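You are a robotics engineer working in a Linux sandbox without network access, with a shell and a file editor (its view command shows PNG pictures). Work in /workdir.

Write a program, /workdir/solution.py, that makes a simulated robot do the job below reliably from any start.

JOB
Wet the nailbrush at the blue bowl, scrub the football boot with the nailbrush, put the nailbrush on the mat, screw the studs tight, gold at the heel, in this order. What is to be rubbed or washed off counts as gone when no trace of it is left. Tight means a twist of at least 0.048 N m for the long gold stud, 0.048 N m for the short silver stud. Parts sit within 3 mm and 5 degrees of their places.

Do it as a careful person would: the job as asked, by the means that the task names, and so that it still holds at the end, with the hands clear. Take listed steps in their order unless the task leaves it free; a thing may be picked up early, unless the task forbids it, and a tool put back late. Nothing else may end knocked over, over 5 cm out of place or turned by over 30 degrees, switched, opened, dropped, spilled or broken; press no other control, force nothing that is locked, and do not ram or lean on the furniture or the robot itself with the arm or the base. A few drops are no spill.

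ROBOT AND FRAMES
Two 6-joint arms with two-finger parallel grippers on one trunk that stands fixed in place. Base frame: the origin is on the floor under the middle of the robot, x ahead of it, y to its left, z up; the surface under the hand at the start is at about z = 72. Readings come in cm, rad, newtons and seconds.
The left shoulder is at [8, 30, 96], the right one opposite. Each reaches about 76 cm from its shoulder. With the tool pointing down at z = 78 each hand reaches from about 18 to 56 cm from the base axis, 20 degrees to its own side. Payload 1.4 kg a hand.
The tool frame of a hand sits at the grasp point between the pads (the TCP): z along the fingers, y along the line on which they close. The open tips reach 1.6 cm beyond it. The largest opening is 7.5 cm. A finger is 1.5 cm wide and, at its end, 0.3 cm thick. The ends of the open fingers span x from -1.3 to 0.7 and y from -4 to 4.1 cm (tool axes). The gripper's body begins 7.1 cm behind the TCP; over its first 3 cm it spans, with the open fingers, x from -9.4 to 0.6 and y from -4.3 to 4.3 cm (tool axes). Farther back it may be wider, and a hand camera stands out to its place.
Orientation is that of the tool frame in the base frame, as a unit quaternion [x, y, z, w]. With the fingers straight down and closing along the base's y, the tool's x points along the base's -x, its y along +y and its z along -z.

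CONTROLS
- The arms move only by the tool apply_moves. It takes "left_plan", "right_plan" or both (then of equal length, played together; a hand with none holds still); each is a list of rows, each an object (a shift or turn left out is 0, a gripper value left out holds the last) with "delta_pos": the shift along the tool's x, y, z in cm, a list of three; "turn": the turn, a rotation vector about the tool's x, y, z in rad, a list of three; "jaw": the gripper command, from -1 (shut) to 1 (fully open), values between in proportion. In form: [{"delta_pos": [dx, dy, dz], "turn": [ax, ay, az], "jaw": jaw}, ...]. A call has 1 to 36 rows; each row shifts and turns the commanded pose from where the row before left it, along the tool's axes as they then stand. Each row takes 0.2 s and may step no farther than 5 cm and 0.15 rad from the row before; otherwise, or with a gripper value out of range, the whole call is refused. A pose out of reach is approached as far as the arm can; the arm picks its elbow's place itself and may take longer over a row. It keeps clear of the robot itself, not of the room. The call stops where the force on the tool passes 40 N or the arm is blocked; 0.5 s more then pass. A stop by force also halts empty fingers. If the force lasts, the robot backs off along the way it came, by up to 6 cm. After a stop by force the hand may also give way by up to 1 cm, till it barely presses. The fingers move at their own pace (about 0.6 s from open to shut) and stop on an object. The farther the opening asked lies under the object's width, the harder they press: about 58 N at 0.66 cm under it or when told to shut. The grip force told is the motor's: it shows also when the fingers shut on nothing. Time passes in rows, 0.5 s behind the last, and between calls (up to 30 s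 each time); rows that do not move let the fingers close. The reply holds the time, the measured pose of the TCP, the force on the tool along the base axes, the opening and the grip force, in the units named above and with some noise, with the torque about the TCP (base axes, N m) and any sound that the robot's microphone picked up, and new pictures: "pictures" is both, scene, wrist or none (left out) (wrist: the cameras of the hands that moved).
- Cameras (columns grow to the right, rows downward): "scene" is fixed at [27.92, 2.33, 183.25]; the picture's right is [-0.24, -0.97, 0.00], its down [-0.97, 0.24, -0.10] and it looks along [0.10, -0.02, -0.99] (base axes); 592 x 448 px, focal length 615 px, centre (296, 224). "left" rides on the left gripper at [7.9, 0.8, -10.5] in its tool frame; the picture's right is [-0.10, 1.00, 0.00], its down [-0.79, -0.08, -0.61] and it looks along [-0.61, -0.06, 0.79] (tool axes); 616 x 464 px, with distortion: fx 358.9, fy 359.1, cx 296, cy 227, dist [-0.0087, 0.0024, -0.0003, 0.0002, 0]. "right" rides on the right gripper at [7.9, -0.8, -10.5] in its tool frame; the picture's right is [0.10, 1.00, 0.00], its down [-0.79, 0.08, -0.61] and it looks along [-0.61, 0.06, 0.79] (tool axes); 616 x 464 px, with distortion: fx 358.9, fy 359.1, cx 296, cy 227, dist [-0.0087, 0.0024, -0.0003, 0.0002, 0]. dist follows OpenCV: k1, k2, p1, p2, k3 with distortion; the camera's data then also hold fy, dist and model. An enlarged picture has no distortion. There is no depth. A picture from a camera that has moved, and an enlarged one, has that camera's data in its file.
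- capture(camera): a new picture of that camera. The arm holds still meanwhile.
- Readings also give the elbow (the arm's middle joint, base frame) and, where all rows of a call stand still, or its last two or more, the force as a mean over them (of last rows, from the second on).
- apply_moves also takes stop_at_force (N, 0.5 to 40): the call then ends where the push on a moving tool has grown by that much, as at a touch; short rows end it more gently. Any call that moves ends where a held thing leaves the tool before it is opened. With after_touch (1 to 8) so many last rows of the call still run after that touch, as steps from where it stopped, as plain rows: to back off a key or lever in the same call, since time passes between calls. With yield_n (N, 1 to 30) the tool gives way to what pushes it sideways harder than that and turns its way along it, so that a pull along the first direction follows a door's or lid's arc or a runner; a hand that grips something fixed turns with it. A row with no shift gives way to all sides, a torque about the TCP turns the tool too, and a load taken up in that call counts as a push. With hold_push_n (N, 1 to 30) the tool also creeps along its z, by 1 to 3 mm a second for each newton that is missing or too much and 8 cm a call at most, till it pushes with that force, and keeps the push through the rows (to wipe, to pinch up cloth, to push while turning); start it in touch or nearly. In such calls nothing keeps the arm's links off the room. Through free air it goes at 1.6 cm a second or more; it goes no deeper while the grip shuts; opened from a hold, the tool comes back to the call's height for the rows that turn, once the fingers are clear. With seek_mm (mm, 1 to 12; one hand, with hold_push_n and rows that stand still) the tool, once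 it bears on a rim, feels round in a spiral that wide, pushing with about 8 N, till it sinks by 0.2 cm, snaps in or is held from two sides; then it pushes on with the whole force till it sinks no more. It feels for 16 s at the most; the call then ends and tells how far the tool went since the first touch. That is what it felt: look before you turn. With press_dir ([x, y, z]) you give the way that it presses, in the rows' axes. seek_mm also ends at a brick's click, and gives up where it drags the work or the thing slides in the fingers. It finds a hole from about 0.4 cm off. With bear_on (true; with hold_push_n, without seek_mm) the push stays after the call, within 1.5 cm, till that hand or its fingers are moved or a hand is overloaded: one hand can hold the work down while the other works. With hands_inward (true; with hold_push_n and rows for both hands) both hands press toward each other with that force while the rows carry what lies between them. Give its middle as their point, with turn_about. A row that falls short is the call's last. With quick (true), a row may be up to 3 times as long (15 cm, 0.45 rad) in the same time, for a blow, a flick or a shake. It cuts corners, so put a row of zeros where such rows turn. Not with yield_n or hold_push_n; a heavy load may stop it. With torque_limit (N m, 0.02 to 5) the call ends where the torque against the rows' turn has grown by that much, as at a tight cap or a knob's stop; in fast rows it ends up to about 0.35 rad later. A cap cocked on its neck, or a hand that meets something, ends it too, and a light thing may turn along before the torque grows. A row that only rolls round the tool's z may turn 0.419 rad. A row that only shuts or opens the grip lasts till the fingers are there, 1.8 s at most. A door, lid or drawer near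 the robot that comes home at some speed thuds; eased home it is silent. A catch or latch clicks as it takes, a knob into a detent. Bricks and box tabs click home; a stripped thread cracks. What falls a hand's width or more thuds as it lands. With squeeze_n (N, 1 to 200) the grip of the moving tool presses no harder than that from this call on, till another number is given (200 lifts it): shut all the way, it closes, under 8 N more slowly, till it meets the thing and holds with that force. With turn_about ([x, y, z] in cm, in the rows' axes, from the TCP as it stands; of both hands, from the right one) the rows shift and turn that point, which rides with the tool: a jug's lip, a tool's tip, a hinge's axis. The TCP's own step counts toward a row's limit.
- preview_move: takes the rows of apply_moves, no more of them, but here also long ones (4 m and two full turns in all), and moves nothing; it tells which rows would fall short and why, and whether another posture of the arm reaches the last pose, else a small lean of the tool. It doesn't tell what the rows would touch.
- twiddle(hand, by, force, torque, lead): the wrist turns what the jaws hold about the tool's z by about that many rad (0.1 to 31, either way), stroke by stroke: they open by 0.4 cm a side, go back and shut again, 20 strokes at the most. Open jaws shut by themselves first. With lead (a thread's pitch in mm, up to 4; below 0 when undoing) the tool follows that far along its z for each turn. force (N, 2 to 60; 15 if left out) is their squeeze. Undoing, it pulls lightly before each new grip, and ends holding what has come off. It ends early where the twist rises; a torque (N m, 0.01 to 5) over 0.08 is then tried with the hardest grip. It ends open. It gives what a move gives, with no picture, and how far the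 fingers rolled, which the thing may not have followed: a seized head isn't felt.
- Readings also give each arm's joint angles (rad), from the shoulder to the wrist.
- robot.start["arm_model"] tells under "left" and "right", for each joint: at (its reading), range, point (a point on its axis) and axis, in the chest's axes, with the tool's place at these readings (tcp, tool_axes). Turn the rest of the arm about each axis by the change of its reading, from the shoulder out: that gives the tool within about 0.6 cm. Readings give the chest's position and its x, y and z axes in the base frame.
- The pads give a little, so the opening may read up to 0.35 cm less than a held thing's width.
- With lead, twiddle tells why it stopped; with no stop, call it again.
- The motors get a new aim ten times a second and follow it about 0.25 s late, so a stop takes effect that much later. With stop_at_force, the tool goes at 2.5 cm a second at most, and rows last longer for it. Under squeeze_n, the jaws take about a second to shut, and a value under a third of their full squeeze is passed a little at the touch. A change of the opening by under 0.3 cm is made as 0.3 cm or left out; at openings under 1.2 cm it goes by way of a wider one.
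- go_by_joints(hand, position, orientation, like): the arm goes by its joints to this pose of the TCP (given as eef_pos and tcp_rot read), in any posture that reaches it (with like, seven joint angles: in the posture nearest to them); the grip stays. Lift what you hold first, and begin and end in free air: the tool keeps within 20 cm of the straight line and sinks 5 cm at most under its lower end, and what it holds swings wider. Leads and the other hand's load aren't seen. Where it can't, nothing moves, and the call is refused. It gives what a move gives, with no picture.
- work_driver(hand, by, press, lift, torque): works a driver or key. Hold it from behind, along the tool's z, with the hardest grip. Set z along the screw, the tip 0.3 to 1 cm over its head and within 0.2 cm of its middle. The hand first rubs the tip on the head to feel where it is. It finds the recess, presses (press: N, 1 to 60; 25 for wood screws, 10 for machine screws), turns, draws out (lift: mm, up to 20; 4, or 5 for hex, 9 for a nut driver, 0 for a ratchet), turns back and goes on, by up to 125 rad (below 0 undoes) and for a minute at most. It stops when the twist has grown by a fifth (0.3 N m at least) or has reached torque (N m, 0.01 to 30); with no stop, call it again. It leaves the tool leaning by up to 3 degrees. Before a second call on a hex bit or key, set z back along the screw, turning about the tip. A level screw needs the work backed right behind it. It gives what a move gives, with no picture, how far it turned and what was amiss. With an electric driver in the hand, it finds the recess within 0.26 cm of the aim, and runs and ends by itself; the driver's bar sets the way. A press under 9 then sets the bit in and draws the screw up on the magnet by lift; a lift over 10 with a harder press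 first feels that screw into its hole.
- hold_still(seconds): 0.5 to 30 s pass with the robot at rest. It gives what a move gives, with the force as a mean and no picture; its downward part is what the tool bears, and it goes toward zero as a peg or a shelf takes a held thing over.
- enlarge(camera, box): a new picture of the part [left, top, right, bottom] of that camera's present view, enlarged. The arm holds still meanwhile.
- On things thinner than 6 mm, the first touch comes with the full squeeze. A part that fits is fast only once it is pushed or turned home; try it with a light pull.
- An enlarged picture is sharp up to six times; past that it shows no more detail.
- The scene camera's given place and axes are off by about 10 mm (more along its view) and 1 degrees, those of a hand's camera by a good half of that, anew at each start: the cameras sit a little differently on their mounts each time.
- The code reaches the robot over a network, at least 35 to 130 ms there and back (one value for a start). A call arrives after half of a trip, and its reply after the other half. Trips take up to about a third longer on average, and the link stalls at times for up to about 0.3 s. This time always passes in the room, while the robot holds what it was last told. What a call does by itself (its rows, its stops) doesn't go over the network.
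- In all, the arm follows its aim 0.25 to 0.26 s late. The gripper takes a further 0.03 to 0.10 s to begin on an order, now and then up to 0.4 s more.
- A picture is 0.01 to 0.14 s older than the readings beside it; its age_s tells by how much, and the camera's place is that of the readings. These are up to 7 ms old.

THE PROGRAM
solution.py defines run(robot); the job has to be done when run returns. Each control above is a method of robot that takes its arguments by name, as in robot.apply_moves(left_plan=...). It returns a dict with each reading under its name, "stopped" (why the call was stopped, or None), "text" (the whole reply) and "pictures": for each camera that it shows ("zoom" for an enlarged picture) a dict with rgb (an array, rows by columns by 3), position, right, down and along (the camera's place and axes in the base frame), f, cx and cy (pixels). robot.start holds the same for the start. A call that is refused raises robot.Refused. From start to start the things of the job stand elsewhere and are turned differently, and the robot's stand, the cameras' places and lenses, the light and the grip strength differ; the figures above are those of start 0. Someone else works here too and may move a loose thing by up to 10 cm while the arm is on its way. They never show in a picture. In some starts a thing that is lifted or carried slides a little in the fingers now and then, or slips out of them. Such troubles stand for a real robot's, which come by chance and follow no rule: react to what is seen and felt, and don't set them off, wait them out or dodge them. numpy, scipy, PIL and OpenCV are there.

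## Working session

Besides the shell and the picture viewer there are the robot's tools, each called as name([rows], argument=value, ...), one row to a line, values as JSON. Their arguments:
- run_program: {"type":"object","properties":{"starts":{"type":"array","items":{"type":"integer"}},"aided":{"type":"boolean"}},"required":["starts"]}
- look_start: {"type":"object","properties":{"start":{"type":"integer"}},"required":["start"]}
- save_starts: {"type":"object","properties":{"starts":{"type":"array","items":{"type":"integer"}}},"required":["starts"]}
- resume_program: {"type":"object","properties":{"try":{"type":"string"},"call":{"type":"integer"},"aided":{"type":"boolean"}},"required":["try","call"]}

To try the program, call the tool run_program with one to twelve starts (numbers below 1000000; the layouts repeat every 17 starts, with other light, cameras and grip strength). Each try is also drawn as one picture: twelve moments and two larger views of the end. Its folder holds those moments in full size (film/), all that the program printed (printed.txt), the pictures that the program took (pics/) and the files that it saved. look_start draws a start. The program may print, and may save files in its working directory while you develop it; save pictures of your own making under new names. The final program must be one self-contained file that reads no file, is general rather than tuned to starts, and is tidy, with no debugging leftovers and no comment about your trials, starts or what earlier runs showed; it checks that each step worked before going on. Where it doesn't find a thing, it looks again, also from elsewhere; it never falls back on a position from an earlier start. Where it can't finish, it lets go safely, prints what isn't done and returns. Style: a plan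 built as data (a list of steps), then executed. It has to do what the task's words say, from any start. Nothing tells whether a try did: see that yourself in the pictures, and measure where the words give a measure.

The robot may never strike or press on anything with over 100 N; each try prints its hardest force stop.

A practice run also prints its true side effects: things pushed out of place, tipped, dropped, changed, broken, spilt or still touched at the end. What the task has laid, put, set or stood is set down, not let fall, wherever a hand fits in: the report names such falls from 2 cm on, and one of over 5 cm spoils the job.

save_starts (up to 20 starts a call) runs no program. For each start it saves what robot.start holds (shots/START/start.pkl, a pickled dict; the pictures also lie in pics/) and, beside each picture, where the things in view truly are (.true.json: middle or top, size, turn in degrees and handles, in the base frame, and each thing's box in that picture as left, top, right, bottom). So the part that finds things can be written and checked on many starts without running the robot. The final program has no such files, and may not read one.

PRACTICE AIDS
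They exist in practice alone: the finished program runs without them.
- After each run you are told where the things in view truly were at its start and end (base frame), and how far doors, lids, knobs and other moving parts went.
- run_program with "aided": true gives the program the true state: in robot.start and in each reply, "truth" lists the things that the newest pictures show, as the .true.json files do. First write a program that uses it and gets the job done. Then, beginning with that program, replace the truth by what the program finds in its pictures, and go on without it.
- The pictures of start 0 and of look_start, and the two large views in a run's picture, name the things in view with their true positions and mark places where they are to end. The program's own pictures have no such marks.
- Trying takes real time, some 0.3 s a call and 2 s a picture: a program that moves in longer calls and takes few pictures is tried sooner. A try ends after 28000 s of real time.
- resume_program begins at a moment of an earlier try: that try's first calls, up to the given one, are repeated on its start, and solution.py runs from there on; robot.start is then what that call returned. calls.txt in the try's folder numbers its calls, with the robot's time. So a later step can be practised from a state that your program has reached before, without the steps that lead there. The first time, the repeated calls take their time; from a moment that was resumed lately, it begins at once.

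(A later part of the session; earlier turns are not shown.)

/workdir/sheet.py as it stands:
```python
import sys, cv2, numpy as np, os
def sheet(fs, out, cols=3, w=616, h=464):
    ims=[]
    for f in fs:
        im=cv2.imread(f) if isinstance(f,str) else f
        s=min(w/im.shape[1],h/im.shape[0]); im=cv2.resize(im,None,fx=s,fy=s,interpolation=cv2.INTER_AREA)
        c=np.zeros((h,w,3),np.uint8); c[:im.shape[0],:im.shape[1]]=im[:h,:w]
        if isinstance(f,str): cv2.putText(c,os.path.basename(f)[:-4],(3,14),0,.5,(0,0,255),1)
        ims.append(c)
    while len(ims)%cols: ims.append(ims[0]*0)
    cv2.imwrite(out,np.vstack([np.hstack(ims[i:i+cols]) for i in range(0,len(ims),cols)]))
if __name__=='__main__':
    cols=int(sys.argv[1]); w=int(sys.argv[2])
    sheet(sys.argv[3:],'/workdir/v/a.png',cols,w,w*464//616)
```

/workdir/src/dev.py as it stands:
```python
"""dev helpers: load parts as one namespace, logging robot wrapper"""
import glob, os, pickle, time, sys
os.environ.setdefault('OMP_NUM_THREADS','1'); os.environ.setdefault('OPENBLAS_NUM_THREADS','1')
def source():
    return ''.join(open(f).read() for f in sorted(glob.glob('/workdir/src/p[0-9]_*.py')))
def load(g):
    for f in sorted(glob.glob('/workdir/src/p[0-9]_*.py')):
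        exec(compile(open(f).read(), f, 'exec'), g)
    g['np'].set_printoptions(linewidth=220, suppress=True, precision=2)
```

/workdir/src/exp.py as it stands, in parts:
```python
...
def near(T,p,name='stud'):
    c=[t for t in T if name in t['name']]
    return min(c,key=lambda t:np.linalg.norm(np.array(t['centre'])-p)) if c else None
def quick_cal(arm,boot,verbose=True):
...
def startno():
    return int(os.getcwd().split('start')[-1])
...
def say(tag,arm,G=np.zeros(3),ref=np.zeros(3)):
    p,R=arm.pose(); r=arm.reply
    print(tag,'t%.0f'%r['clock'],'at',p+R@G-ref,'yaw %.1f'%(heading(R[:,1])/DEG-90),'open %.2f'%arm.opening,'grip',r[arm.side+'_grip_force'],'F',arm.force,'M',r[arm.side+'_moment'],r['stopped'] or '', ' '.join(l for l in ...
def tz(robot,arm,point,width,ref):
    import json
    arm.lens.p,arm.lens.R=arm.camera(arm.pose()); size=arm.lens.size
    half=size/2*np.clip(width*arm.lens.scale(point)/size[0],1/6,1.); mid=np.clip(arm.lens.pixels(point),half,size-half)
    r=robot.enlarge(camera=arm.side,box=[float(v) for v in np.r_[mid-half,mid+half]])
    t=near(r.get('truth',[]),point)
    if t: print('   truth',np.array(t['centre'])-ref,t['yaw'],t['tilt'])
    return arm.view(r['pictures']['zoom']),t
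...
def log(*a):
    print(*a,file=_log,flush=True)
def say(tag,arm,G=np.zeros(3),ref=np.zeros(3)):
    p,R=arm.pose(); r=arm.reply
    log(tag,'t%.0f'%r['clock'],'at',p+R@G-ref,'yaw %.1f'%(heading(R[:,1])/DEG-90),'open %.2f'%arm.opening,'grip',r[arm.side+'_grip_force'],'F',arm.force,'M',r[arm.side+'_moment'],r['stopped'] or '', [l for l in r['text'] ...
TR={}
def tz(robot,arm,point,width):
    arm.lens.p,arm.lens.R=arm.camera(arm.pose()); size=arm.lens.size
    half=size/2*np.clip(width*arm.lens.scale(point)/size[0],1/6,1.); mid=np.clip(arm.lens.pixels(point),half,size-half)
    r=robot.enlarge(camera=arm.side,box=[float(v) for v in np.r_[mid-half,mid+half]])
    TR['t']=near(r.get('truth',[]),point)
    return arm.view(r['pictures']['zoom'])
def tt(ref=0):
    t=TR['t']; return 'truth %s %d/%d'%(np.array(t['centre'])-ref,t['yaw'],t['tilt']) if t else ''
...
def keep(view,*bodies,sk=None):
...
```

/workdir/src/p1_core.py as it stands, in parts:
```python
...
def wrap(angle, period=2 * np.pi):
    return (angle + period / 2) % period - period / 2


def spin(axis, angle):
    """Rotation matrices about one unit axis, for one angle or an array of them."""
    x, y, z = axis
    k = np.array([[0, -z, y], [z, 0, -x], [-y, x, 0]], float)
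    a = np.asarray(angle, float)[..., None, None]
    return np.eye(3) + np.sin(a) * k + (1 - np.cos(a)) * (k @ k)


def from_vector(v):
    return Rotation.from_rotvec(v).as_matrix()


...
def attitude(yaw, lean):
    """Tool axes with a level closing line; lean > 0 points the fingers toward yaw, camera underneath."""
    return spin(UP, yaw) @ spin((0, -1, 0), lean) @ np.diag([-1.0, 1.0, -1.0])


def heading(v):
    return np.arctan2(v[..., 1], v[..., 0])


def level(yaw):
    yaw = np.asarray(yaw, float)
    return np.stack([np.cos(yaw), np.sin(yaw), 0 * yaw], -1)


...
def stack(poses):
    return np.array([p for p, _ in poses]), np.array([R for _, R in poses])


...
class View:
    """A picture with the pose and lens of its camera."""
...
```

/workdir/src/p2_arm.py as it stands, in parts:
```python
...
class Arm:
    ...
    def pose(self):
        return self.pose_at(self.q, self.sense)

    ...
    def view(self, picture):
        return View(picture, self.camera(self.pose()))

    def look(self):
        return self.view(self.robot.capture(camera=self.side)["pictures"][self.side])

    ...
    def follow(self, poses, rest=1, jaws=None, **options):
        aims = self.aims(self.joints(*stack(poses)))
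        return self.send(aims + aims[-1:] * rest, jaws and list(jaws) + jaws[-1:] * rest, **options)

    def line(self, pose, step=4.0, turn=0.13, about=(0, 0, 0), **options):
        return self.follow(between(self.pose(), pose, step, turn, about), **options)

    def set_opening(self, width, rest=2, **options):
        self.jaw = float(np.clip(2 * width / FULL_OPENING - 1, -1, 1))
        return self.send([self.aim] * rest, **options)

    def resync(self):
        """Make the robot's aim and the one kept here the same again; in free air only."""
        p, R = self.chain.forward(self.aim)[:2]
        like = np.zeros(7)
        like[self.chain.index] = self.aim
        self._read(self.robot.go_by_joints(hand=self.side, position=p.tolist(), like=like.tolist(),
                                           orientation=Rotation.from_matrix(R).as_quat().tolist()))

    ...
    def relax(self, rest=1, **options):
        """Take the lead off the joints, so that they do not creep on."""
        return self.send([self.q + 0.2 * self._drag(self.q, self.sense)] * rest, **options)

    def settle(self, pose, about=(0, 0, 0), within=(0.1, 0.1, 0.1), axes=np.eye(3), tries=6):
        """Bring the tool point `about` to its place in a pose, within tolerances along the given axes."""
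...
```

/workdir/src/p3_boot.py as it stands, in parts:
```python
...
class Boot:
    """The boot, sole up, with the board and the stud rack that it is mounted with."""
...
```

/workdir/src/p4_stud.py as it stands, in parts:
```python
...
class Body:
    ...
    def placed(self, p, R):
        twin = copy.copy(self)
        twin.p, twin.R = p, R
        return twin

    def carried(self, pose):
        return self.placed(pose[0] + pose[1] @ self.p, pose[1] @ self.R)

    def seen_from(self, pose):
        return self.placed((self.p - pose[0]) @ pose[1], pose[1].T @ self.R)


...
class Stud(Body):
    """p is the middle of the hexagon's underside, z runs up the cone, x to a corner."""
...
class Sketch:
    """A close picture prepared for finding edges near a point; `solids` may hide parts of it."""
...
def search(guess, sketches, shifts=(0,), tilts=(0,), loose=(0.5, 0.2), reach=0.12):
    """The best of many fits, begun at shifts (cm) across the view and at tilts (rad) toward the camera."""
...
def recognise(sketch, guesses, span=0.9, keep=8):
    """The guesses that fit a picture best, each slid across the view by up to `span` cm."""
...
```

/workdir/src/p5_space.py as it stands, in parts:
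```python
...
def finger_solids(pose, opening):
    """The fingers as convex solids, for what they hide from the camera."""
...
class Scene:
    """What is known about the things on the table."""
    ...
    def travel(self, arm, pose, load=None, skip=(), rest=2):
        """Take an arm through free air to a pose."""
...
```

View /workdir/v/a.png

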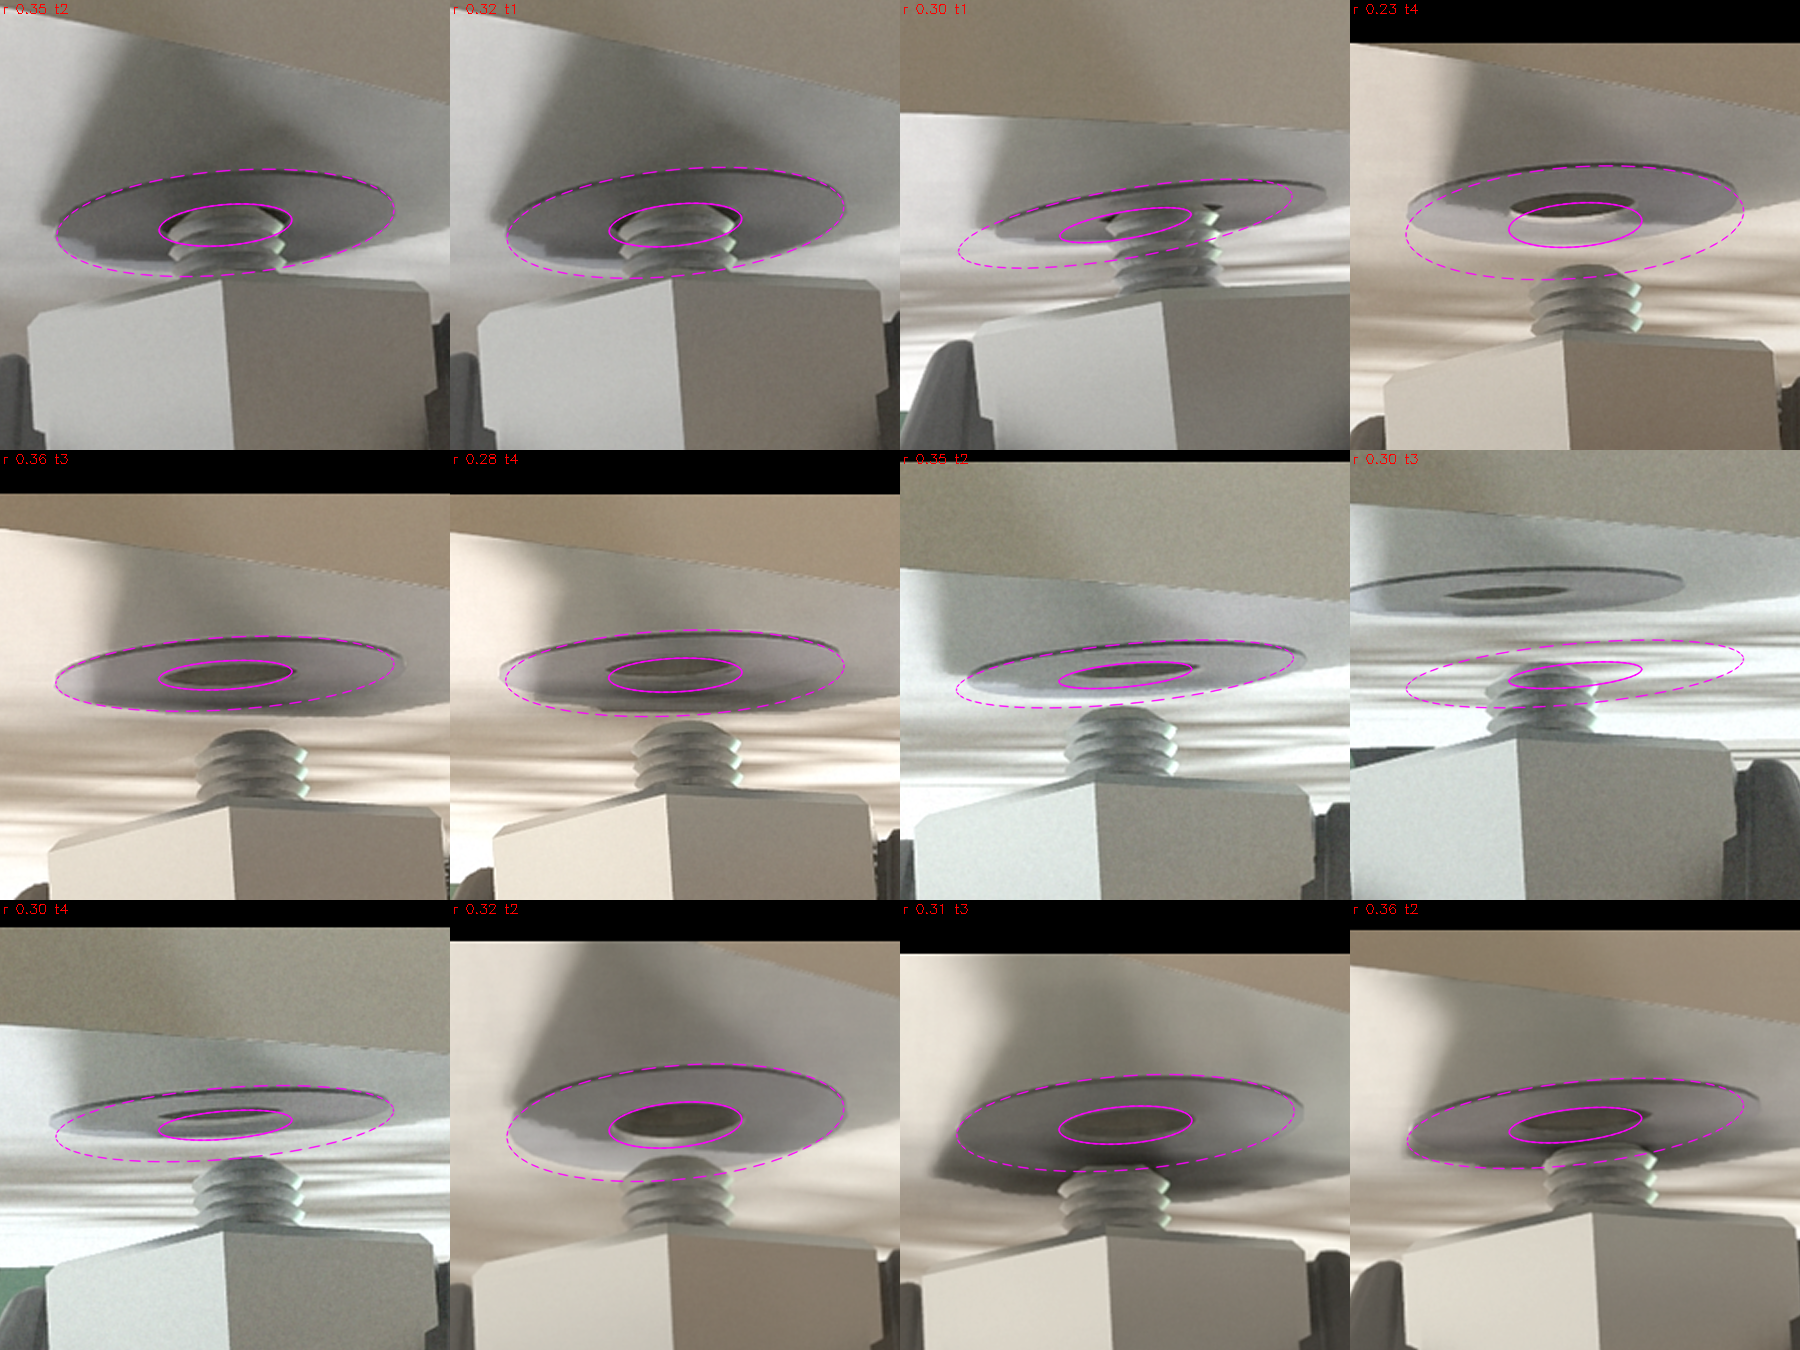

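```bash
cd /workdir; cat >> src/exp.py <<'E'
DATA=[]
def stash(tag,view,arm,**k):
    DATA.append(dict(tag=tag,view={a:b for a,b in view.__dict__.items() if a!='rgb'},png=cv2.imencode('.png',view.rgb)[1],pose=arm.pose(),opening=arm.opening,truth=TR.get('t'),q=arm.q,sense=arm.sense,
        **{a:(b.__dict__ if isinstance(b,Body) else b) for a,b in k.items()}))
    with open('data.pkl','ab') as f: pickle.dump(DATA.pop(),f)
E
cat >> src/off.py <<'E'
def data(run):
    out=[]
    with open(run+'/data.pkl','rb') as f:
        while True:
            try: d=pickle.load(f)
            except EOFError: return out
            v=View.__new__(View); v.__dict__.update(d['view']); v.rgb=cv2.imdecode(d.pop('png'),1); d['view']=v
            for k,b in d.items():
                if isinstance(b,dict) and 'score' in b:
                    o=(Stud if 'kind' in b else Rings).__new__(Stud if 'kind' in b else Rings); o.__dict__.update(b); d[k]=o
            out.append(d)
E
cat > solution.py <<'E'
import sys; sys.path.insert(0,'/workdir/src')
import dev,pickle,time; dev.load(globals()); exec(open('/workdir/src/exp.py').read())
def run(robot):
    T=robot.start['truth']; b=near(T,0,'boot')['centre']
    sc=Scene(); boot=sc.boot=sc.board=Boot([b[0],b[1],86.4],0)
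    L=Arm(robot,'left'); quick_cal(L,boot,False)
    n=startno(); side,tilt,force={1:(1,0,8),18:(-1,0,8),35:(1,12,4),52:(-1,-12,8)}[n]
    lean=45*DEG; G=np.array([.22,0,1.32])
    stud=Stud('silver',[32.6,3.8,73.4],spin(UP,-57*DEG))
    def see(guess,wide=True,tag='',point=None,width=5,**k):
        v=tz(robot,L,guess.middle if point is None else point,width); sk=Sketch(v,guess.middle,finger_solids(L.pose(),L.opening))
        if wide: guess=recognise(sk,[guess],.9)[0]
        s=search(guess,[sk],tilts=np.arange(-8,9,4)*DEG,shifts=(0,) if wide else (-.12,0,.12))
        i=keep(v,s,sk=sk); h=s.seen_from(L.pose()); stash(tag,v,L,stud=s,**k)
        log('  see',i,tag,'%.2f'%s.score,'mid',s.middle,'tilt %.1f yaw %.1f'%(s.tilt/DEG,heading(s.R[:,0])/DEG),'inhand',h.middle,h.axis,tt())
        return s
    def grasp(s): 
        R=attitude(heading(s.R[:,0]),lean); return s.middle-R@G,R
    L.jaw=-.2
    p,R=grasp(stud); sc.travel(L,(p+[0,0,2.6],R)); L.resync(); L.relax(); stud=see(stud)
    L.line(grasp(stud),step=.7); L.settle(grasp(stud),G,tries=3); L.relax()
    for i in range(5):
        stud=see(stud,False); h=stud.seen_from(L.pose()).middle-G
        if abs(h[1])<.035 and np.linalg.norm(h)<.15: break
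        L.settle(grasp(stud),G,(.12,.025,.12),L.pose()[1],tries=3); L.relax(); say('centre',L,G,stud.middle)
    L.set_opening(0,rest=9,squeeze_n=6); L.set_opening(0,rest=3,squeeze_n=40); say('firm',L,G,stud.middle)
    if L.opening<1: return
    held=see(stud,False).seen_from(L.pose())
    p,R=L.pose(); L.line((p+[0,0,3],R),step=1); held=see(held.carried(L.pose()),False).seen_from(L.pose())
    k=boot.sockets[3].copy(); az=heading(k-L.base); y0=az+60*DEG
    def over(point,yaw,tilt=0):
        R0=attitude(yaw,lean); a=R0@held.axis; R=spin(R0[:,1],tilt*DEG)@from_vector(np.cross(a,UP))@R0; return point-R@held.tip,R
    sc.travel(L,over(k+[0,0,6],y0))
    for h in (6,4,2.5,1.2,.5):
        L.line(over(k+[0,0,h],y0),step=.7); L.relax(); v=tz(robot,L,k,3); stash('sock%.1f'%h,v,L,k=k); stash('wide',L.look(),L,k=k)
    s=see(held.carried(L.pose()),False,'above'); held=s.seen_from(L.pose())
    bias=np.array(TR['t']['centre'])-(s.p+.5*s.axis); true=np.array([47.1,11.22,86.42])-bias*[1,1,0]; log('bias',bias,'socket',true,k)
    lat=level(y0+np.pi/2)*side
    for off in (.42,.34,.27,.2,.14,.08,0,0,0):
        aim=true+off*lat
        L.line(over(aim+[0,0,.3],y0,tilt),step=.3); L.settle(over(aim+[0,0,.25],y0,tilt),held.tip,(.04,.04,.1),tries=4); L.relax()
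        s=see(held.carried(L.pose()),False,'pre',k=true); held=s.seen_from(L.pose())
        L.follow([over(aim+[0,0,d],y0,tilt) for d in (.1,0,-.1,-.2,-.3)],rest=2); say('tap%.2f'%off,L,held.tip,true)
        s=see(held.carried(L.pose()),False,'tap',k=true); held=s.seen_from(L.pose()); low=s.p[2]
        log('   tip offset',(s.tip-true)@np.stack([level(y0),level(y0+np.pi/2),UP],1))
        L.follow([over(aim+[0,0,d],y0,tilt) for d in (.1,.2,.3,.4)],rest=2); say('lift',L,held.tip,true)
        s=see(held.carried(L.pose()),True,'lift',k=true); held=s.seen_from(L.pose())
        if s.p[2]-low<.1 and s.p[2]<true[2]+.6: log('ENGAGED'); break
    else: print('never'); return
    k=np.r_[s.p[:2],true[2]]
    L.relax(); L.set_opening(3.0,rest=3); s=see(s,True,'free')
    if s.tilt>8*DEG: print('not engaged'); return
    z=s.p[2]-k[2]
    def turnpose(yaw,z,lean=50*DEG):
        R=attitude(yaw,lean); return k+[0,0,max(z+.425,.62)]-R@G,R
    def cycle(s,force,span,hold=False,tag=''):
        y1=heading(s.R[:,0]); y1=y0+wrap(y1-y0,np.pi/3); now=heading(L.pose()[1][:,1])-np.pi/2
        poses=[turnpose(a,z+.2) for a in np.linspace(now,y1,2+int(abs(now-y1)/.135))[1:]]+[turnpose(y1,z)]; nb=len(poses)
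        poses+=[turnpose(y1,z)]*(6 if force>=8 else 10)+[turnpose(y1-a,z-.03) for a in np.linspace(0,span,2+int(span/(.06 if hold else .135)))[1:]]
        L.follow(poses,rest=3 if hold else 1,jaws=[-.2]*nb+[-1]*(len(poses)-nb),squeeze_n=force); say(tag,L,G,k)
        turned=y1-(heading(L.pose()[1][:,1])-np.pi/2)
        if hold: see(s,True,'held')
        L.jaw=-.2; L.relax(2)
        s2=see(s.placed(s.p,spin(UP,heading(L.pose()[1][:,1])-np.pi/2)),True,tag) if not hold else see(s,True,tag)
        return s2
    last=TR['t']['yaw']; total=0
    for st in range(22):
        s=cycle(s,force,120*DEG if total<1850 else 55*DEG,tag='stroke%d'%st); z=np.clip(s.p[2]-k[2],0,.5); k[:2]+=.5*(s.p-k)[:2]
        d=(last-TR['t']['yaw']+20)%360-20; last=TR['t']['yaw']; total+=d; log('  height %.3f turned %d total %d'%(s.p[2]-k[2],d,total))
        if d<40: break
    for F in (3,5,8,8,12,16,24,36,58,58):
        s=Stud('silver',np.r_[k[:2],k[2]],spin(UP,TR['t']['yaw']*DEG)); z=0
        s=cycle(s,F,35*DEG,True,'F%d'%F)
        d=(last-TR['t']['yaw']+20)%360-20; last=TR['t']['yaw']; total+=d; log('  F',F,'turned %d total %d'%(d,total))
    p,R=L.pose(); L.line((p+[0,0,2.5],R))
E
echo ok
```

```text
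ok
```

run_program(starts=[1,18,35,52], aided=true)

```text
start 1: the program ran to its end; ended at 135 s after 139 calls; force stops 0; side effects: boot stud4 is still touched; picture: runs/011_start1/film.png
truly, at the start (base frame, cm): nailbrush middle [31.9, -20.1, 74.1], turned 90.0 degrees; blue bowl middle [54.4, -24.8, 74.5], turned -122.0 degrees; football boot middle [50.0, 14.0, 82.0], turned -90.0 degrees; mat top [36.5, -20.0, 72.3], turned -90.0 degrees; long gold stud middle [32.5, 24.6, 74.1], turned -175.0 degrees; long gold stud middle [32.5, 12.6, 74.1], turned -98.0 degrees; short silver stud middle [42.7, 31.4, 73.9], turned 116.0 degrees; short silver stud middle [40.4, 21.9, 73.9], turned 146.0 degrees; short silver stud middle [32.6, 3.8, 73.9], turned 123.0 degrees; short silver stud middle [43.1, -1.1, 73.9], turned 108.0 degrees; iron shoe last middle [50.0, 14.0, 79.0], turned -90.0 degrees; small green work board middle [45.0, 14.0, 72.9], turned -90.0 degrees
truly, at the end (base frame, cm): nailbrush middle [31.9, -20.1, 74.1], turned 90.0 degrees; blue bowl middle [54.4, -24.8, 74.5], turned -122.0 degrees; football boot middle [50.0, 14.0, 82.0], turned -90.0 degrees; mat top [36.5, -20.0, 72.3], turned -90.0 degrees; long gold stud middle [32.5, 24.6, 74.1], turned -175.0 degrees; short silver stud middle [42.7, 31.4, 73.9], turned 116.0 degrees; short silver stud middle [47.0, 11.2, 87.6], turned -146.0 degrees; short silver stud middle [43.1, -1.1, 73.9], turned 107.0 degrees; iron shoe last middle [49.9, 14.0, 79.0], turned -90.0 degrees; small green work board middle [45.0, 14.0, 72.9], turned -90.0 degrees; leaflet middle [80.9, 3.5, 85.3], turned -90.0 degrees
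calibrated left True 0.75 off [ 0.23  0.32  0.33 -2.07  1.84  3.86] shift [-0.98 -0.2   0.39] cam [ 0.71  0.96 -0.87] [-0.25 -0.16  0.63] lash [0.16 0.08 0.04 0.01 0.06 0.01]
never

start 18: the program ran to its end; ended at 202 s after 130 calls; force stops 0; side effects: none; picture: runs/011_start18/film.png
truly, at the start (base frame, cm): nailbrush middle [31.9, -20.1, 74.1], turned 90.0 degrees; blue bowl middle [54.4, -24.8, 74.5], turned -122.0 degrees; football boot middle [50.0, 14.0, 82.0], turned -90.0 degrees; mat top [36.5, -20.0, 72.3], turned -90.0 degrees; long gold stud middle [32.5, 24.6, 74.1], turned -175.0 degrees; long gold stud middle [32.5, 12.6, 74.1], turned -98.0 degrees; short silver stud middle [42.7, 31.4, 73.9], turned 116.0 degrees; short silver stud middle [40.4, 21.9, 73.9], turned 146.0 degrees; short silver stud middle [32.6, 3.8, 73.9], turned 123.0 degrees; short silver stud middle [43.1, -1.1, 73.9], turned 108.0 degrees; iron shoe last middle [50.0, 14.0, 79.0], turned -90.0 degrees; small green work board middle [45.0, 14.0, 72.9], turned -90.0 degrees; leaflet middle [80.9, 48.5, 85.3], turned -90.0 degrees
truly, at the end (base frame, cm): nailbrush middle [31.9, -20.1, 74.1], turned 90.0 degrees; blue bowl middle [54.4, -24.8, 74.5], turned -122.0 degrees; football boot middle [50.0, 14.0, 82.0], turned -90.0 degrees; mat top [36.5, -20.0, 72.3], turned -90.0 degrees; long gold stud middle [32.5, 24.6, 74.1], turned -175.0 degrees; long gold stud middle [32.5, 12.6, 74.1], turned -98.0 degrees; short silver stud middle [42.7, 31.4, 73.9], turned 116.0 degrees; short silver stud middle [43.2, 20.7, 73.8], turned 26.0 degrees; short silver stud middle [43.1, -1.1, 73.9], turned 107.0 degrees; iron shoe last middle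 [50.0, 14.0, 79.0], turned -90.0 degrees; small green work board middle [45.0, 14.0, 72.9], turned -90.0 degrees; leaflet middle [80.9, 3.5, 85.3], turned -90.0 degrees
calibrated left True 0.76 off [-0.    0.51  0.54 -2.3   1.82  3.61] shift [-1.06 -0.37  0.6 ] cam [ 0.11  1.02 -0.1 ] [ 0.   -0.5  -0.12] lash [0.13 0.08 0.03 0.03 0.04 0.03]

start 35: the program ran to its end; ended at 206 s after 139 calls; force stops 0; side effects: none; picture: runs/011_start35/film.png
truly, at the start (base frame, cm): nailbrush middle [31.9, -20.1, 74.1], turned 90.0 degrees; blue bowl middle [54.4, -24.8, 74.5], turned -122.0 degrees; football boot middle [50.0, 14.0, 82.0], turned -90.0 degrees; mat top [36.5, -20.0, 72.3], turned -90.0 degrees; long gold stud middle [32.5, 24.6, 74.1], turned -175.0 degrees; long gold stud middle [32.5, 12.6, 74.1], turned -98.0 degrees; short silver stud middle [42.7, 31.4, 73.9], turned 116.0 degrees; short silver stud middle [40.4, 21.9, 73.9], turned 146.0 degrees; short silver stud middle [32.6, 3.8, 73.9], turned 123.0 degrees; short silver stud middle [43.1, -1.1, 73.9], turned 108.0 degrees; iron shoe last middle [50.0, 14.0, 79.0], turned -90.0 degrees; small green work board middle [45.0, 14.0, 72.9], turned -90.0 degrees; leaflet middle [80.9, 48.5, 85.3], turned -90.0 degrees
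truly, at the end (base frame, cm): nailbrush middle [31.9, -20.1, 74.1], turned 90.0 degrees; blue bowl middle [54.4, -24.8, 74.5], turned -122.0 degrees; football boot middle [50.0, 14.0, 82.0], turned -90.0 degrees; mat top [36.5, -20.0, 72.3], turned -90.0 degrees; long gold stud middle [32.5, 24.6, 74.1], turned -175.0 degrees; long gold stud middle [32.5, 12.6, 74.1], turned -98.0 degrees; short silver stud middle [42.7, 31.4, 73.9], turned 116.0 degrees; short silver stud middle [47.0, 11.2, 87.2], turned -31.0 degrees; short silver stud middle [43.1, -1.1, 73.9], turned 107.0 degrees; iron shoe last middle [49.9, 14.0, 79.0], turned -90.0 degrees; small green work board middle [45.0, 14.0, 72.9], turned -90.0 degrees; leaflet middle [80.9, 3.5, 85.3], turned -90.0 degrees
calibrated left True 0.69 off [ 0.48  0.42 -0.35 -1.4   1.9   3.97] shift [-0.92 -0.04  0.17] cam [ 0.48  0.04 -0.53] [ 0.14 -0.18 -0.42] lash [0.17 0.07 0.03 0.03 0.08 0.03]

start 52: the program crashed; ended at 76 s after 77 calls; force stops 0; side effects: boot stud4 is still touched; picture: runs/011_start52/film.png
truly, at the start (base frame, cm): nailbrush middle [31.9, -20.1, 74.1], turned 90.0 degrees; blue bowl middle [54.4, -24.8, 74.5], turned -122.0 degrees; football boot middle [50.0, 14.0, 82.0], turned -90.0 degrees; mat top [36.5, -20.0, 72.3], turned -90.0 degrees; long gold stud middle [32.5, 24.6, 74.1], turned -175.0 degrees; long gold stud middle [32.5, 12.6, 74.1], turned -98.0 degrees; short silver stud middle [42.7, 31.4, 73.9], turned 116.0 degrees; short silver stud middle [40.4, 21.9, 73.9], turned 146.0 degrees; short silver stud middle [32.6, 3.8, 73.9], turned 123.0 degrees; short silver stud middle [43.1, -1.1, 73.9], turned 108.0 degrees; iron shoe last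 middle [50.0, 14.0, 79.0], turned -90.0 degrees; small green work board middle [45.0, 14.0, 72.9], turned -90.0 degrees
truly, at the end (base frame, cm): nailbrush middle [31.9, -20.1, 74.1], turned 90.0 degrees; blue bowl middle [54.4, -24.8, 74.5], turned -122.0 degrees; football boot middle [49.9, 14.0, 82.0], turned -90.0 degrees; mat top [36.5, -20.0, 72.3], turned -90.0 degrees; long gold stud middle [32.5, 24.6, 74.1], turned -175.0 degrees; short silver stud middle [42.7, 31.4, 73.9], turned 116.0 degrees; short silver stud middle [47.0, 11.2, 87.5], turned -147.0 degrees; short silver stud middle [43.1, -1.1, 73.9], turned 107.0 degrees; iron shoe last middle [49.9, 14.0, 79.0], turned -90.0 degrees; small green work board middle [45.0, 14.0, 72.9], turned -90.0 degrees; leaflet middle [80.9, 3.5, 85.3], turned -90.0 degrees
calibrated left True 0.78 off [ 0.57  0.21  0.13 -1.81  1.74  3.97] shift [-0.85  0.09  0.23] cam [ 0.52 -0.21 -0.12] [-0.16 -0.11  0.68] lash [0.14 0.08 0.02 0.04 0.06 0.04]
Traceback (most recent call last):
  File "solution.py", line 43, in run
    L.follow([over(aim+[0,0,d],y0,tilt) for d in (.1,0,-.1,-.2,-.3)],rest=2); say('tap%.2f'%off,L,held.tip,true)
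    ~~~~~~~~^^^^^^^^^^^^^^^^^^^^^^^^^^^^^^^^^^^^^^^^^^^^^^^^^^^^^^^^^^^^^^^^
  File "/workdir/src/p2_arm.py", line 165, in follow
    aims = self.aims(self.joints(*stack(poses)))
  File "/workdir/src/p2_arm.py", line 155, in aims
    raise Trouble(f"the {self.side} arm cannot reach there")
<run_path>.Trouble: the left arm cannot reach there
```

```bash
cd /workdir; for s in 1 18 35 52; do echo == $s; grep -A200 -m1 "above" runs/011_start$s/log.txt | sed 's/\["left joints.*//; s/inhand.*truth/T/' | cut -c1-170 | grep -v " pre " | head -44; done
```

```text
== 1
  see 6 above 0.51 mid [47.11 10.97 87.6 ] tilt 0.8 yaw 34.7 T [47.2 11.1 87.6] -145/1
bias [ 0.09  0.13 -0.07] socket [47.01 11.09 86.42] [47.06 11.12 86.4 ]
tap0.42 t56 at [-0.42  0.41  0.  ] yaw 35.4 open 1.59 grip 32.7 F [-2.31  0.19  3.61] M [0.04, 0.0, 0.03]  
  see 8 tap 0.52 mid [46.61 11.51 87.35] tilt 0.8 yaw 34.5 T [46.7 11.6 87.4] -145/0
   tip offset [-0.07  0.58  0.  ]
lift t58 at [-0.28  0.25  0.59] yaw 35.1 open 1.59 grip 32.5 F [-1.47  1.08 -2.27] M [-0.02, -0.07, 0.04]  
  see 9 lift 0.52 mid [46.72 11.32 87.93] tilt 0.7 yaw 34.2 T [46.8 11.3 87.9] -146/1
tap0.34 t67 at [-0.2   0.35  0.01] yaw 35.2 open 1.59 grip 33.1 F [-0.23 -1.69  5.34] M [-0.06, 0.06, 0.0]  
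  see 11 tap 0.53 mid [46.84 11.45 87.35] tilt 0.5 yaw 34.3 T [46.9 11.6 87.4] -145/0
   tip offset [0.09 0.4  0.01]
lift t69 at [-0.25  0.29  0.41] yaw 35.3 open 1.59 grip 32.9 F [-0.46 -0.27 -2.71] M [-0.01, -0.03, 0.0]  
  see 12 lift 0.53 mid [46.73 11.36 87.76] tilt 0.4 yaw 34.3 T [46.8 11.4 87.8] -145/1
tap0.27 t75 at [-0.24  0.27  0.02] yaw 34.9 open 1.59 grip 33.3 F [-0.29 -0.6   4.3 ] M [-0.01, 0.06, 0.07]  
  see 14 tap 0.53 mid [46.8  11.37 87.36] tilt 0.7 yaw 34.0 T [46.9 11.4 87.4] -146/0
   tip offset [0.   0.36 0.02]
lift t77 at [-0.18  0.1   0.26] yaw 35.1 open 1.59 grip 33.2 F [-1.16  0.2  -2.1 ] M [-0.02, -0.04, -0.02]  
  see 15 lift 0.50 mid [46.8  11.16 87.6 ] tilt 0.7 yaw 34.0 T [46.9 11.2 87.7] -146/1
tap0.20 t84 at [ 0.11 -0.27  0.04] yaw 35.1 open 1.59 grip 33.8 F [-1.24  0.42  3.04] M [-0.04, 0.01, -0.05]  
  see 17 tap 0.53 mid [47.11 10.84 87.38] tilt 1.1 yaw 33.6 T [47.3 11.  87.4] -146/1
   tip offset [-0.05 -0.28  0.03]
lift t86 at [-0.11  0.02  0.32] yaw 35.4 open 1.59 grip 33.4 F [ 0.12 -0.3  -2.52] M [-0.13, -0.02, 0.02]  
  see 18 lift 0.52 mid [46.9  11.11 87.66] tilt 0.2 yaw 33.9 T [47.  11.2 87.7] -146/0
tap0.14 t94 at [-0.02  0.03  0.02] yaw 35.2 open 1.59 grip 33.4 F [-1.21 -1.01  4.43] M [0.05, -0.05, 0.03]  
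  see 20 tap 0.53 mid [47.01 11.12 87.36] tilt 0.3 yaw 33.9 T [47.  11.2 87.4] -146/0
   tip offset [0.03 0.03 0.02]
lift t96 at [-0.09  0.09  0.17] yaw 35.2 open 1.59 grip 32.8 F [-0.96  0.55 -3.26] M [0.01, -0.1, 0.0]  
  see 21 lift 0.51 mid [46.9  11.16 87.52] tilt 0.3 yaw 34.0 T [47.  11.2 87.6] -146/0
tap0.08 t104 at [-0.04  0.02  0.02] yaw 35.0 open 1.59 grip 32.8 F [-0.34 -1.19  3.8 ] M [0.02, 0.07, 0.05]  
  see 23 tap 0.54 mid [46.98 11.11 87.36] tilt 0.2 yaw 33.9 T [47.  11.2 87.4] -146/0
   tip offset [-0.    0.04  0.01]
lift t106 at [-0.07  0.03  0.45] yaw 35.4 open 1.59 grip 32.9 F [-1.17  0.66 -2.18] M [0.05, -0.1, 0.0]  
  see 24 lift 0.51 mid [46.91 11.11 87.8 ] tilt 0.2 yaw 34.4 T [47.  11.2 87.9] -145/0
tap0.00 t115 at [-0.06  0.02 -0.  ] yaw 35.1 open 1.59 grip 32.8 F [-0.3  -1.23  4.98] M [0.03, 0.09, 0.01]  
  see 26 tap 0.54 mid [46.97 11.12 87.34] tilt 0.2 yaw 34.2 T [47.  11.2 87.4] -146/0
   tip offset [-0.01  0.05 -0.  ]
lift t117 at [-0.07 -0.02  0.31] yaw 35.5 open 1.59 grip 32.6 F [-0.69  0.86 -2.32] M [0.02, -0.03, -0.04]  
  see 27 lift 0.52 mid [46.94 11.07 87.65] tilt 0.3 yaw 34.5 T [47.  11.1 87.7] -145/0
tap0.00 t121 at [-0.02 -0.01  0.02] yaw 35.0 open 1.59 grip 32.5 F [ 0.19 -1.34  4.64] M [0.0, 0.06, 0.03]  
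  see 29 tap 0.55 mid [47.   11.09 87.36] tilt 0.2 yaw 34.1 T [47.1 11.2 87.4] -146/0
   tip offset [0.   0.01 0.01]
lift t124 at [ 0.04 -0.09  0.61] yaw 35.6 open 1.59 grip 32.8 F [-1.4   1.26 -1.94] M [0.02, -0.04, -0.03]  
  see 30 lift 0.50 mid [47.04 10.99 87.96] tilt 0.3 yaw 34.5 T [47.1 11.1 87.9] -145/0
tap0.00 t132 at [-0.02  0.02  0.03] yaw 35.2 open 1.59 grip 33.0 F [-1.27 -0.85  5.8 ] M [-0.06, -0.02, 0.02]  
  see 32 tap 0.56 mid [46.99 11.1  87.37] tilt 0.7 yaw 34.2 T [47.1 11.2 87.4] -146/0
== 18
  see 6 above 0.51 mid [46.88 11.02 87.79] tilt 0.3 yaw 34.4 T [47.  11.1 87.8] -145/0
bias [ 0.12  0.08 -0.06] socket [46.98 11.14 86.42] [47.06 11.12 86.4 ]
tap0.42 t50 at [ 0.18 -0.24  0.02] yaw 35.4 open 1.61 grip 29.9 F [-1.   -1.13  4.66] M [0.0, 0.09, 0.06]  
  see 8 tap 0.54 mid [47.19 10.92 87.36] tilt 0.3 yaw 34.8 T [47.3 10.9 87.4] -145/0
   tip offset [ 0.05 -0.31  0.01]
lift t52 at [ 0.2  -0.34  0.21] yaw 35.3 open 1.61 grip 29.3 F [-0.87  0.55 -2.62] M [0.02, -0.05, 0.01]  
  see 9 lift 0.51 mid [47.15 10.79 87.56] tilt 0.4 yaw 34.7 T [47.3 10.8 87.6] -145/1
tap0.34 t61 at [ 0.12 -0.16  0.02] yaw 35.2 open 1.61 grip 29.3 F [-0.63 -1.29  4.66] M [-0.02, 0.09, 0.02]  
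  see 11 tap 0.53 mid [47.13 10.99 87.36] tilt 0.2 yaw 34.6 T [47.2 11.  87.4] -145/0
   tip offset [ 0.04 -0.21  0.01]
lift t63 at [0.04 0.06 0.08] yaw 35.5 open 1.61 grip 29.6 F [-0.66  1.22 -3.05] M [-0.02, -0.01, -0.04]  
  see 12 lift 0.51 mid [47.   11.18 87.43] tilt 0.3 yaw 35.0 T [47.1 11.2 87.5] -145/0
ENGAGED
  see 13 free 0.49 mid [47.07 11.32 87.23] tilt 0.3 yaw 34.0 T [47.1 11.2 87.4] -145/0
stroke0 t72 at [0.22 0.02 0.74] yaw -85.2 open 1.67 grip 6.0 F [-6.3 -0.7 -1.1] M [0.05, -0.03, 0.06]  
  see 14 stroke0 0.51 mid [46.99 11.33 87.27] tilt 0.4 yaw -86.3 T [47.2 11.5 87.4] 94/0
  height 0.428 turned 121 total 121
stroke1 t84 at [-0.04  0.08  0.71] yaw -86.0 open 1.71 grip 6.3 F [-5.7 -0.9 -0.8] M [0.04, -0.01, 0.06]  
  see 15 stroke1 0.21 mid [47.76 11.51 87.16] tilt 1.8 yaw -85.3 T [47.1 12.9 87.3] -12/35
  height 0.319 turned 106 total 227
stroke2 t97 at [ 0.21 -0.    0.76] yaw -84.8 open 0.00 grip 0.1 F [-6.9 -0.3 -0.9] M [0.07, -0.06, 0.04]  
  see 16 stroke2 0.22 mid [47.92 11.83 87.11] tilt 4.0 yaw -88.8 T [43.2 20.7 73.8] 26/120
  height 0.268 turned 322 total 549
stroke3 t109 at [0.11 0.07 0.6 ] yaw -88.3 open 0.00 grip 0.0 F [-5.7 -1.2 -0.7] M [0.01, -0.04, 0.05]  
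  see 17 stroke3 0.24 mid [48.32 12.13 86.88] tilt 4.4 yaw -83.9 T [43.2 20.7 73.8] 26/120
  height 0.033 turned 0 total 549
F3 t121 at [-0.18 -0.11  0.51] yaw -9.3 open 0.00 grip 10.6 F [ 3.52 -2.98 -0.51] M [0.06, 0.08, 0.07]  
  see 18 held 0.21 mid [47.73 11.13 86.91] tilt 6.5 yaw 24.5 T [43.2 20.7 73.8] 26/120
  see 19 F3 0.24 mid [47.8  11.06 86.88] tilt 2.1 yaw 21.7 T [43.2 20.7 73.8] 26/120
  F 3 turned 0 total 549
F5 t131 at [-0.08 -0.04  0.55] yaw -9.4 open 0.00 grip 11.2 F [ 3.67 -3.05 -0.56] M [0.04, 0.07, 0.05]  
  see 20 held 0.26 mid [47.44 11.3  87.  ] tilt 2.7 yaw 24.6 T [43.2 20.7 73.8] 26/120
  see 21 F5 0.25 mid [47.81 11.   86.38] tilt 10.1 yaw 25.8 T [43.2 20.7 73.8] 26/120
  F 5 turned 0 total 549
F8 t140 at [-0.25 -0.08  0.48] yaw -9.3 open 0.00 grip 0.0 F [ 3.2  -2.56 -0.35] M [0.03, 0.03, 0.04]  
  see 22 held 0.22 mid [47.7  11.23 86.89] tilt 5.1 yaw 28.8 T [43.2 20.7 73.8] 26/120
  see 23 F8 0.23 mid [47.81 10.97 86.87] tilt 3.3 yaw 22.2 T [43.2 20.7 73.8] 26/120
  F 8 turned 0 total 549
F8 t149 at [-0.19 -0.05  0.51] yaw -9.3 open 0.00 grip 11.0 F [ 3.42 -2.99 -0.16] M [-0.02, 0.04, 0.06]  
  see 24 held 0.22 mid [47.68 11.21 86.92] tilt 6.5 yaw 22.0 T [43.2 20.7 73.8] 26/120
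  see 25 F8 0.23 mid [47.83 11.02 86.86] tilt 2.6 yaw 22.1 T [43.2 20.7 73.8] 26/120
  F 8 turned 0 total 549
F12 t158 at [-0.25  0.03  0.52] yaw -9.1 open 0.00 grip 0.1 F [ 3.47 -2.8  -0.29] M [0.0, 0.06, 0.04]  
  see 26 held 0.21 mid [47.67 11.31 86.93] tilt 3.3 yaw 25.9 T [43.2 20.7 73.8] 26/120
== 35
  see 6 above 0.46 mid [46.8  11.   87.73] tilt 1.1 yaw 34.7 T [46.8 11.2 87.7] -145/1
bias [-0.   0.2 -0.1] socket [47.1  11.02 86.42] [47.06 11.12 86.4 ]
tap0.42 t56 at [-0.38  0.31 -0.02] yaw 35.4 open 1.59 grip 30.6 F [ 0.39 -1.33  4.94] M [0.0, 0.14, -0.03]  
  see 8 tap 0.53 mid [46.88 11.45 87.3 ] tilt 12.1 yaw 35.0 T [46.9 11.6 87.4] -145/12
   tip offset [-0.13  0.47 -0.03]
lift t58 at [-0.29  0.4   0.19] yaw 35.4 open 1.59 grip 30.0 F [-1.5   0.65 -1.93] M [-0.09, -0.05, 0.03]  
  see 9 lift 0.51 mid [46.97 11.53 87.52] tilt 11.9 yaw 35.2 T [47.  11.6 87.6] -145/12
tap0.34 t63 at [-0.31  0.39 -0.12] yaw 34.8 open 1.59 grip 30.0 F [ 1.57 -2.86  7.05] M [-0.04, 0.07, 0.05]  
  see 11 tap 0.53 mid [46.95 11.51 87.2 ] tilt 12.0 yaw 34.5 T [47.  11.6 87.4] -145/12
   tip offset [-0.03  0.49 -0.12]
lift t66 at [-0.22  0.25  0.42] yaw 35.4 open 1.59 grip 30.3 F [-0.61  0.52 -2.49] M [0.02, -0.03, -0.03]  
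  see 12 lift 0.51 mid [47.06 11.4  87.73] tilt 12.0 yaw 34.9 T [47.1 11.5 87.8] -145/12
tap0.27 t72 at [-0.31  0.35 -0.01] yaw 35.4 open 1.59 grip 29.8 F [ 0.78 -1.13  4.59] M [-0.03, 0.07, 0.01]  
  see 14 tap 0.53 mid [46.94 11.47 87.32] tilt 11.9 yaw 35.0 T [47.  11.6 87.4] -145/12
   tip offset [-0.06  0.46 -0.01]
lift t74 at [-0.21  0.18  0.26] yaw 35.0 open 1.59 grip 30.6 F [-0.88  0.69 -1.88] M [0.04, -0.06, 0.02]  
  see 15 lift 0.51 mid [47.04 11.3  87.6 ] tilt 12.2 yaw 34.5 T [47.1 11.4 87.7] -145/12
tap0.20 t80 at [-0.13  0.05  0.08] yaw 34.9 open 1.59 grip 29.9 F [ 0.48 -1.81  6.27] M [0.07, -0.07, -0.02]  
  see 17 tap 0.53 mid [47.16 11.2  87.39] tilt 7.7 yaw 34.2 T [47.1 11.2 87.5] -146/8
   tip offset [0.02 0.11 0.06]
lift t82 at [-0.17  0.04  0.08] yaw 35.2 open 1.59 grip 30.5 F [-5.01  2.37 -6.24] M [0.06, -0.16, 0.03]  
  see 18 lift 0.52 mid [47.09 11.18 87.4 ] tilt 9.0 yaw 34.4 T [47.1 11.2 87.5] -145/9
ENGAGED
  see 19 free 0.52 mid [47.1  11.13 87.25] tilt 0.7 yaw 34.9 T [47.1 11.2 87.4] -145/0
stroke0 t93 at [ 0.   -0.04  0.56] yaw -84.5 open 1.66 grip 6.5 F [-4.6 -0.7 -1.6] M [0.07, 0.03, 0.09]  
  see 20 stroke0 0.54 mid [47.03 10.93 87.21] tilt 0.2 yaw -85.4 T [47.1 11.2 87.3] 95/0
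  height 0.363 turned 120 total 120
stroke1 t106 at [-0.    0.18  0.49] yaw -84.8 open 1.66 grip 7.5 F [-5.4 -1.1  0.2] M [0.07, -0.01, 0.05]  
  see 21 stroke1 0.56 mid [47.01 11.01 87.15] tilt 0.2 yaw -84.6 T [47.1 11.2 87.3] -25/0
  height 0.301 turned 120 total 240
stroke2 t116 at [-0.3  -0.23  0.69] yaw 6.6 open 1.66 grip 4.5 F [-1.6  1.7 -0.1] M [0.01, 0.02, -0.07] stopped in row 32 (left hand): the held thing left the tool; the c
  see 22 stroke2 0.53 mid [47.02 10.85 87.31] tilt 0.4 yaw 7.1 T [47.1 11.2 87.3] -53/0
  height 0.465 turned 28 total 268
F3 t124 at [0.08 0.07 0.67] yaw -26.2 open 1.65 grip 7.2 F [ 2.5 -1.6 -1.7] M [-0.05, -0.08, 0.08]  
  see 23 held 0.41 mid [47.09 11.02 87.19] tilt 0.0 yaw -49.4 T [47.1 11.2 87.3] -86/0
  see 24 F3 0.35 mid [47.02 10.88 87.17] tilt 0.2 yaw -49.4 T [47.1 11.2 87.3] -87/0
  F 3 turned 34 total 302
F5 t134 at [0.01 0.11 0.56] yaw -0.4 open 1.65 grip 5.9 F [ 5.31 -4.01 -1.25] M [-0.02, 0.06, 0.04]  
  see 25 held 0.43 mid [47.13 11.05 87.23] tilt 0.3 yaw -89.8 T [47.1 11.2 87.3] -121/0
  see 26 F5 0.35 mid [47.09 10.91 87.24] tilt 0.9 yaw -84.7 T [47.1 11.2 87.3] -121/0
  F 5 turned 34 total 336
F8 t143 at [0.29 0.2  0.58] yaw 26.0 open 1.64 grip 10.1 F [ 5.84 -3.94 -2.25] M [0.02, 0.01, 0.04]  
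  see 27 held 0.40 mid [47.   10.99 87.24] tilt 0.1 yaw -113.6 T [47.1 11.2 87.3] -155/0
  see 28 F8 0.38 mid [47.2  10.97 87.18] tilt 3.0 yaw -101.8 T [47.1 11.2 87.3] -155/0
== 52
  see 5 above 0.43 mid [46.89 11.03 87.79] tilt 0.5 yaw 35.9 T [47.  11.2 87.8] -145/0
bias [ 0.1   0.17 -0.06] socket [47.   11.05 86.42] [47.06 11.12 86.4 ]
tap0.42 t56 at [0.09 0.12 0.04] yaw 35.9 open 1.60 grip 34.2 F [-0.81  0.46  4.06] M [-0.17, 0.11, -0.03]  
  see 7 tap 0.26 mid [46.95 11.13 87.51] tilt 7.4 yaw 38.7 T [47.1 11.2 87.4] -144/0
   tip offset [0.12 0.08 0.17]
lift t58 at [0.04 0.2  0.25] yaw 36.1 open 1.60 grip 34.2 F [ 0.61  2.16 -2.41] M [-0.02, 0.07, -0.02]  
  see 8 lift 0.39 mid [47.1  11.21 87.58] tilt 2.0 yaw 36.1 T [47.  11.2 87.5] -144/1
tap0.34 t67 at [-0.02  0.13  0.2 ] yaw 36.4 open 1.60 grip 33.7 F [-2.17 -0.15  4.35] M [-0.1, 0.14, -0.02]  
  see 10 tap 0.27 mid [47.02 11.23 87.7 ] tilt 8.2 yaw 38.5 T [47.  11.2 87.5] -144/9
   tip offset [0.25 0.18 0.36]
lift t69 at [0.06 0.29 0.29] yaw 33.8 open 1.60 grip 33.7 F [ 2.01  0.6  -1.28] M [-0.04, 0.17, 0.07]  
  see 11 lift 0.27 mid [47.08 11.27 87.74] tilt 13.4 yaw 31.6 T [47.  11.2 87.5] -147/9
```

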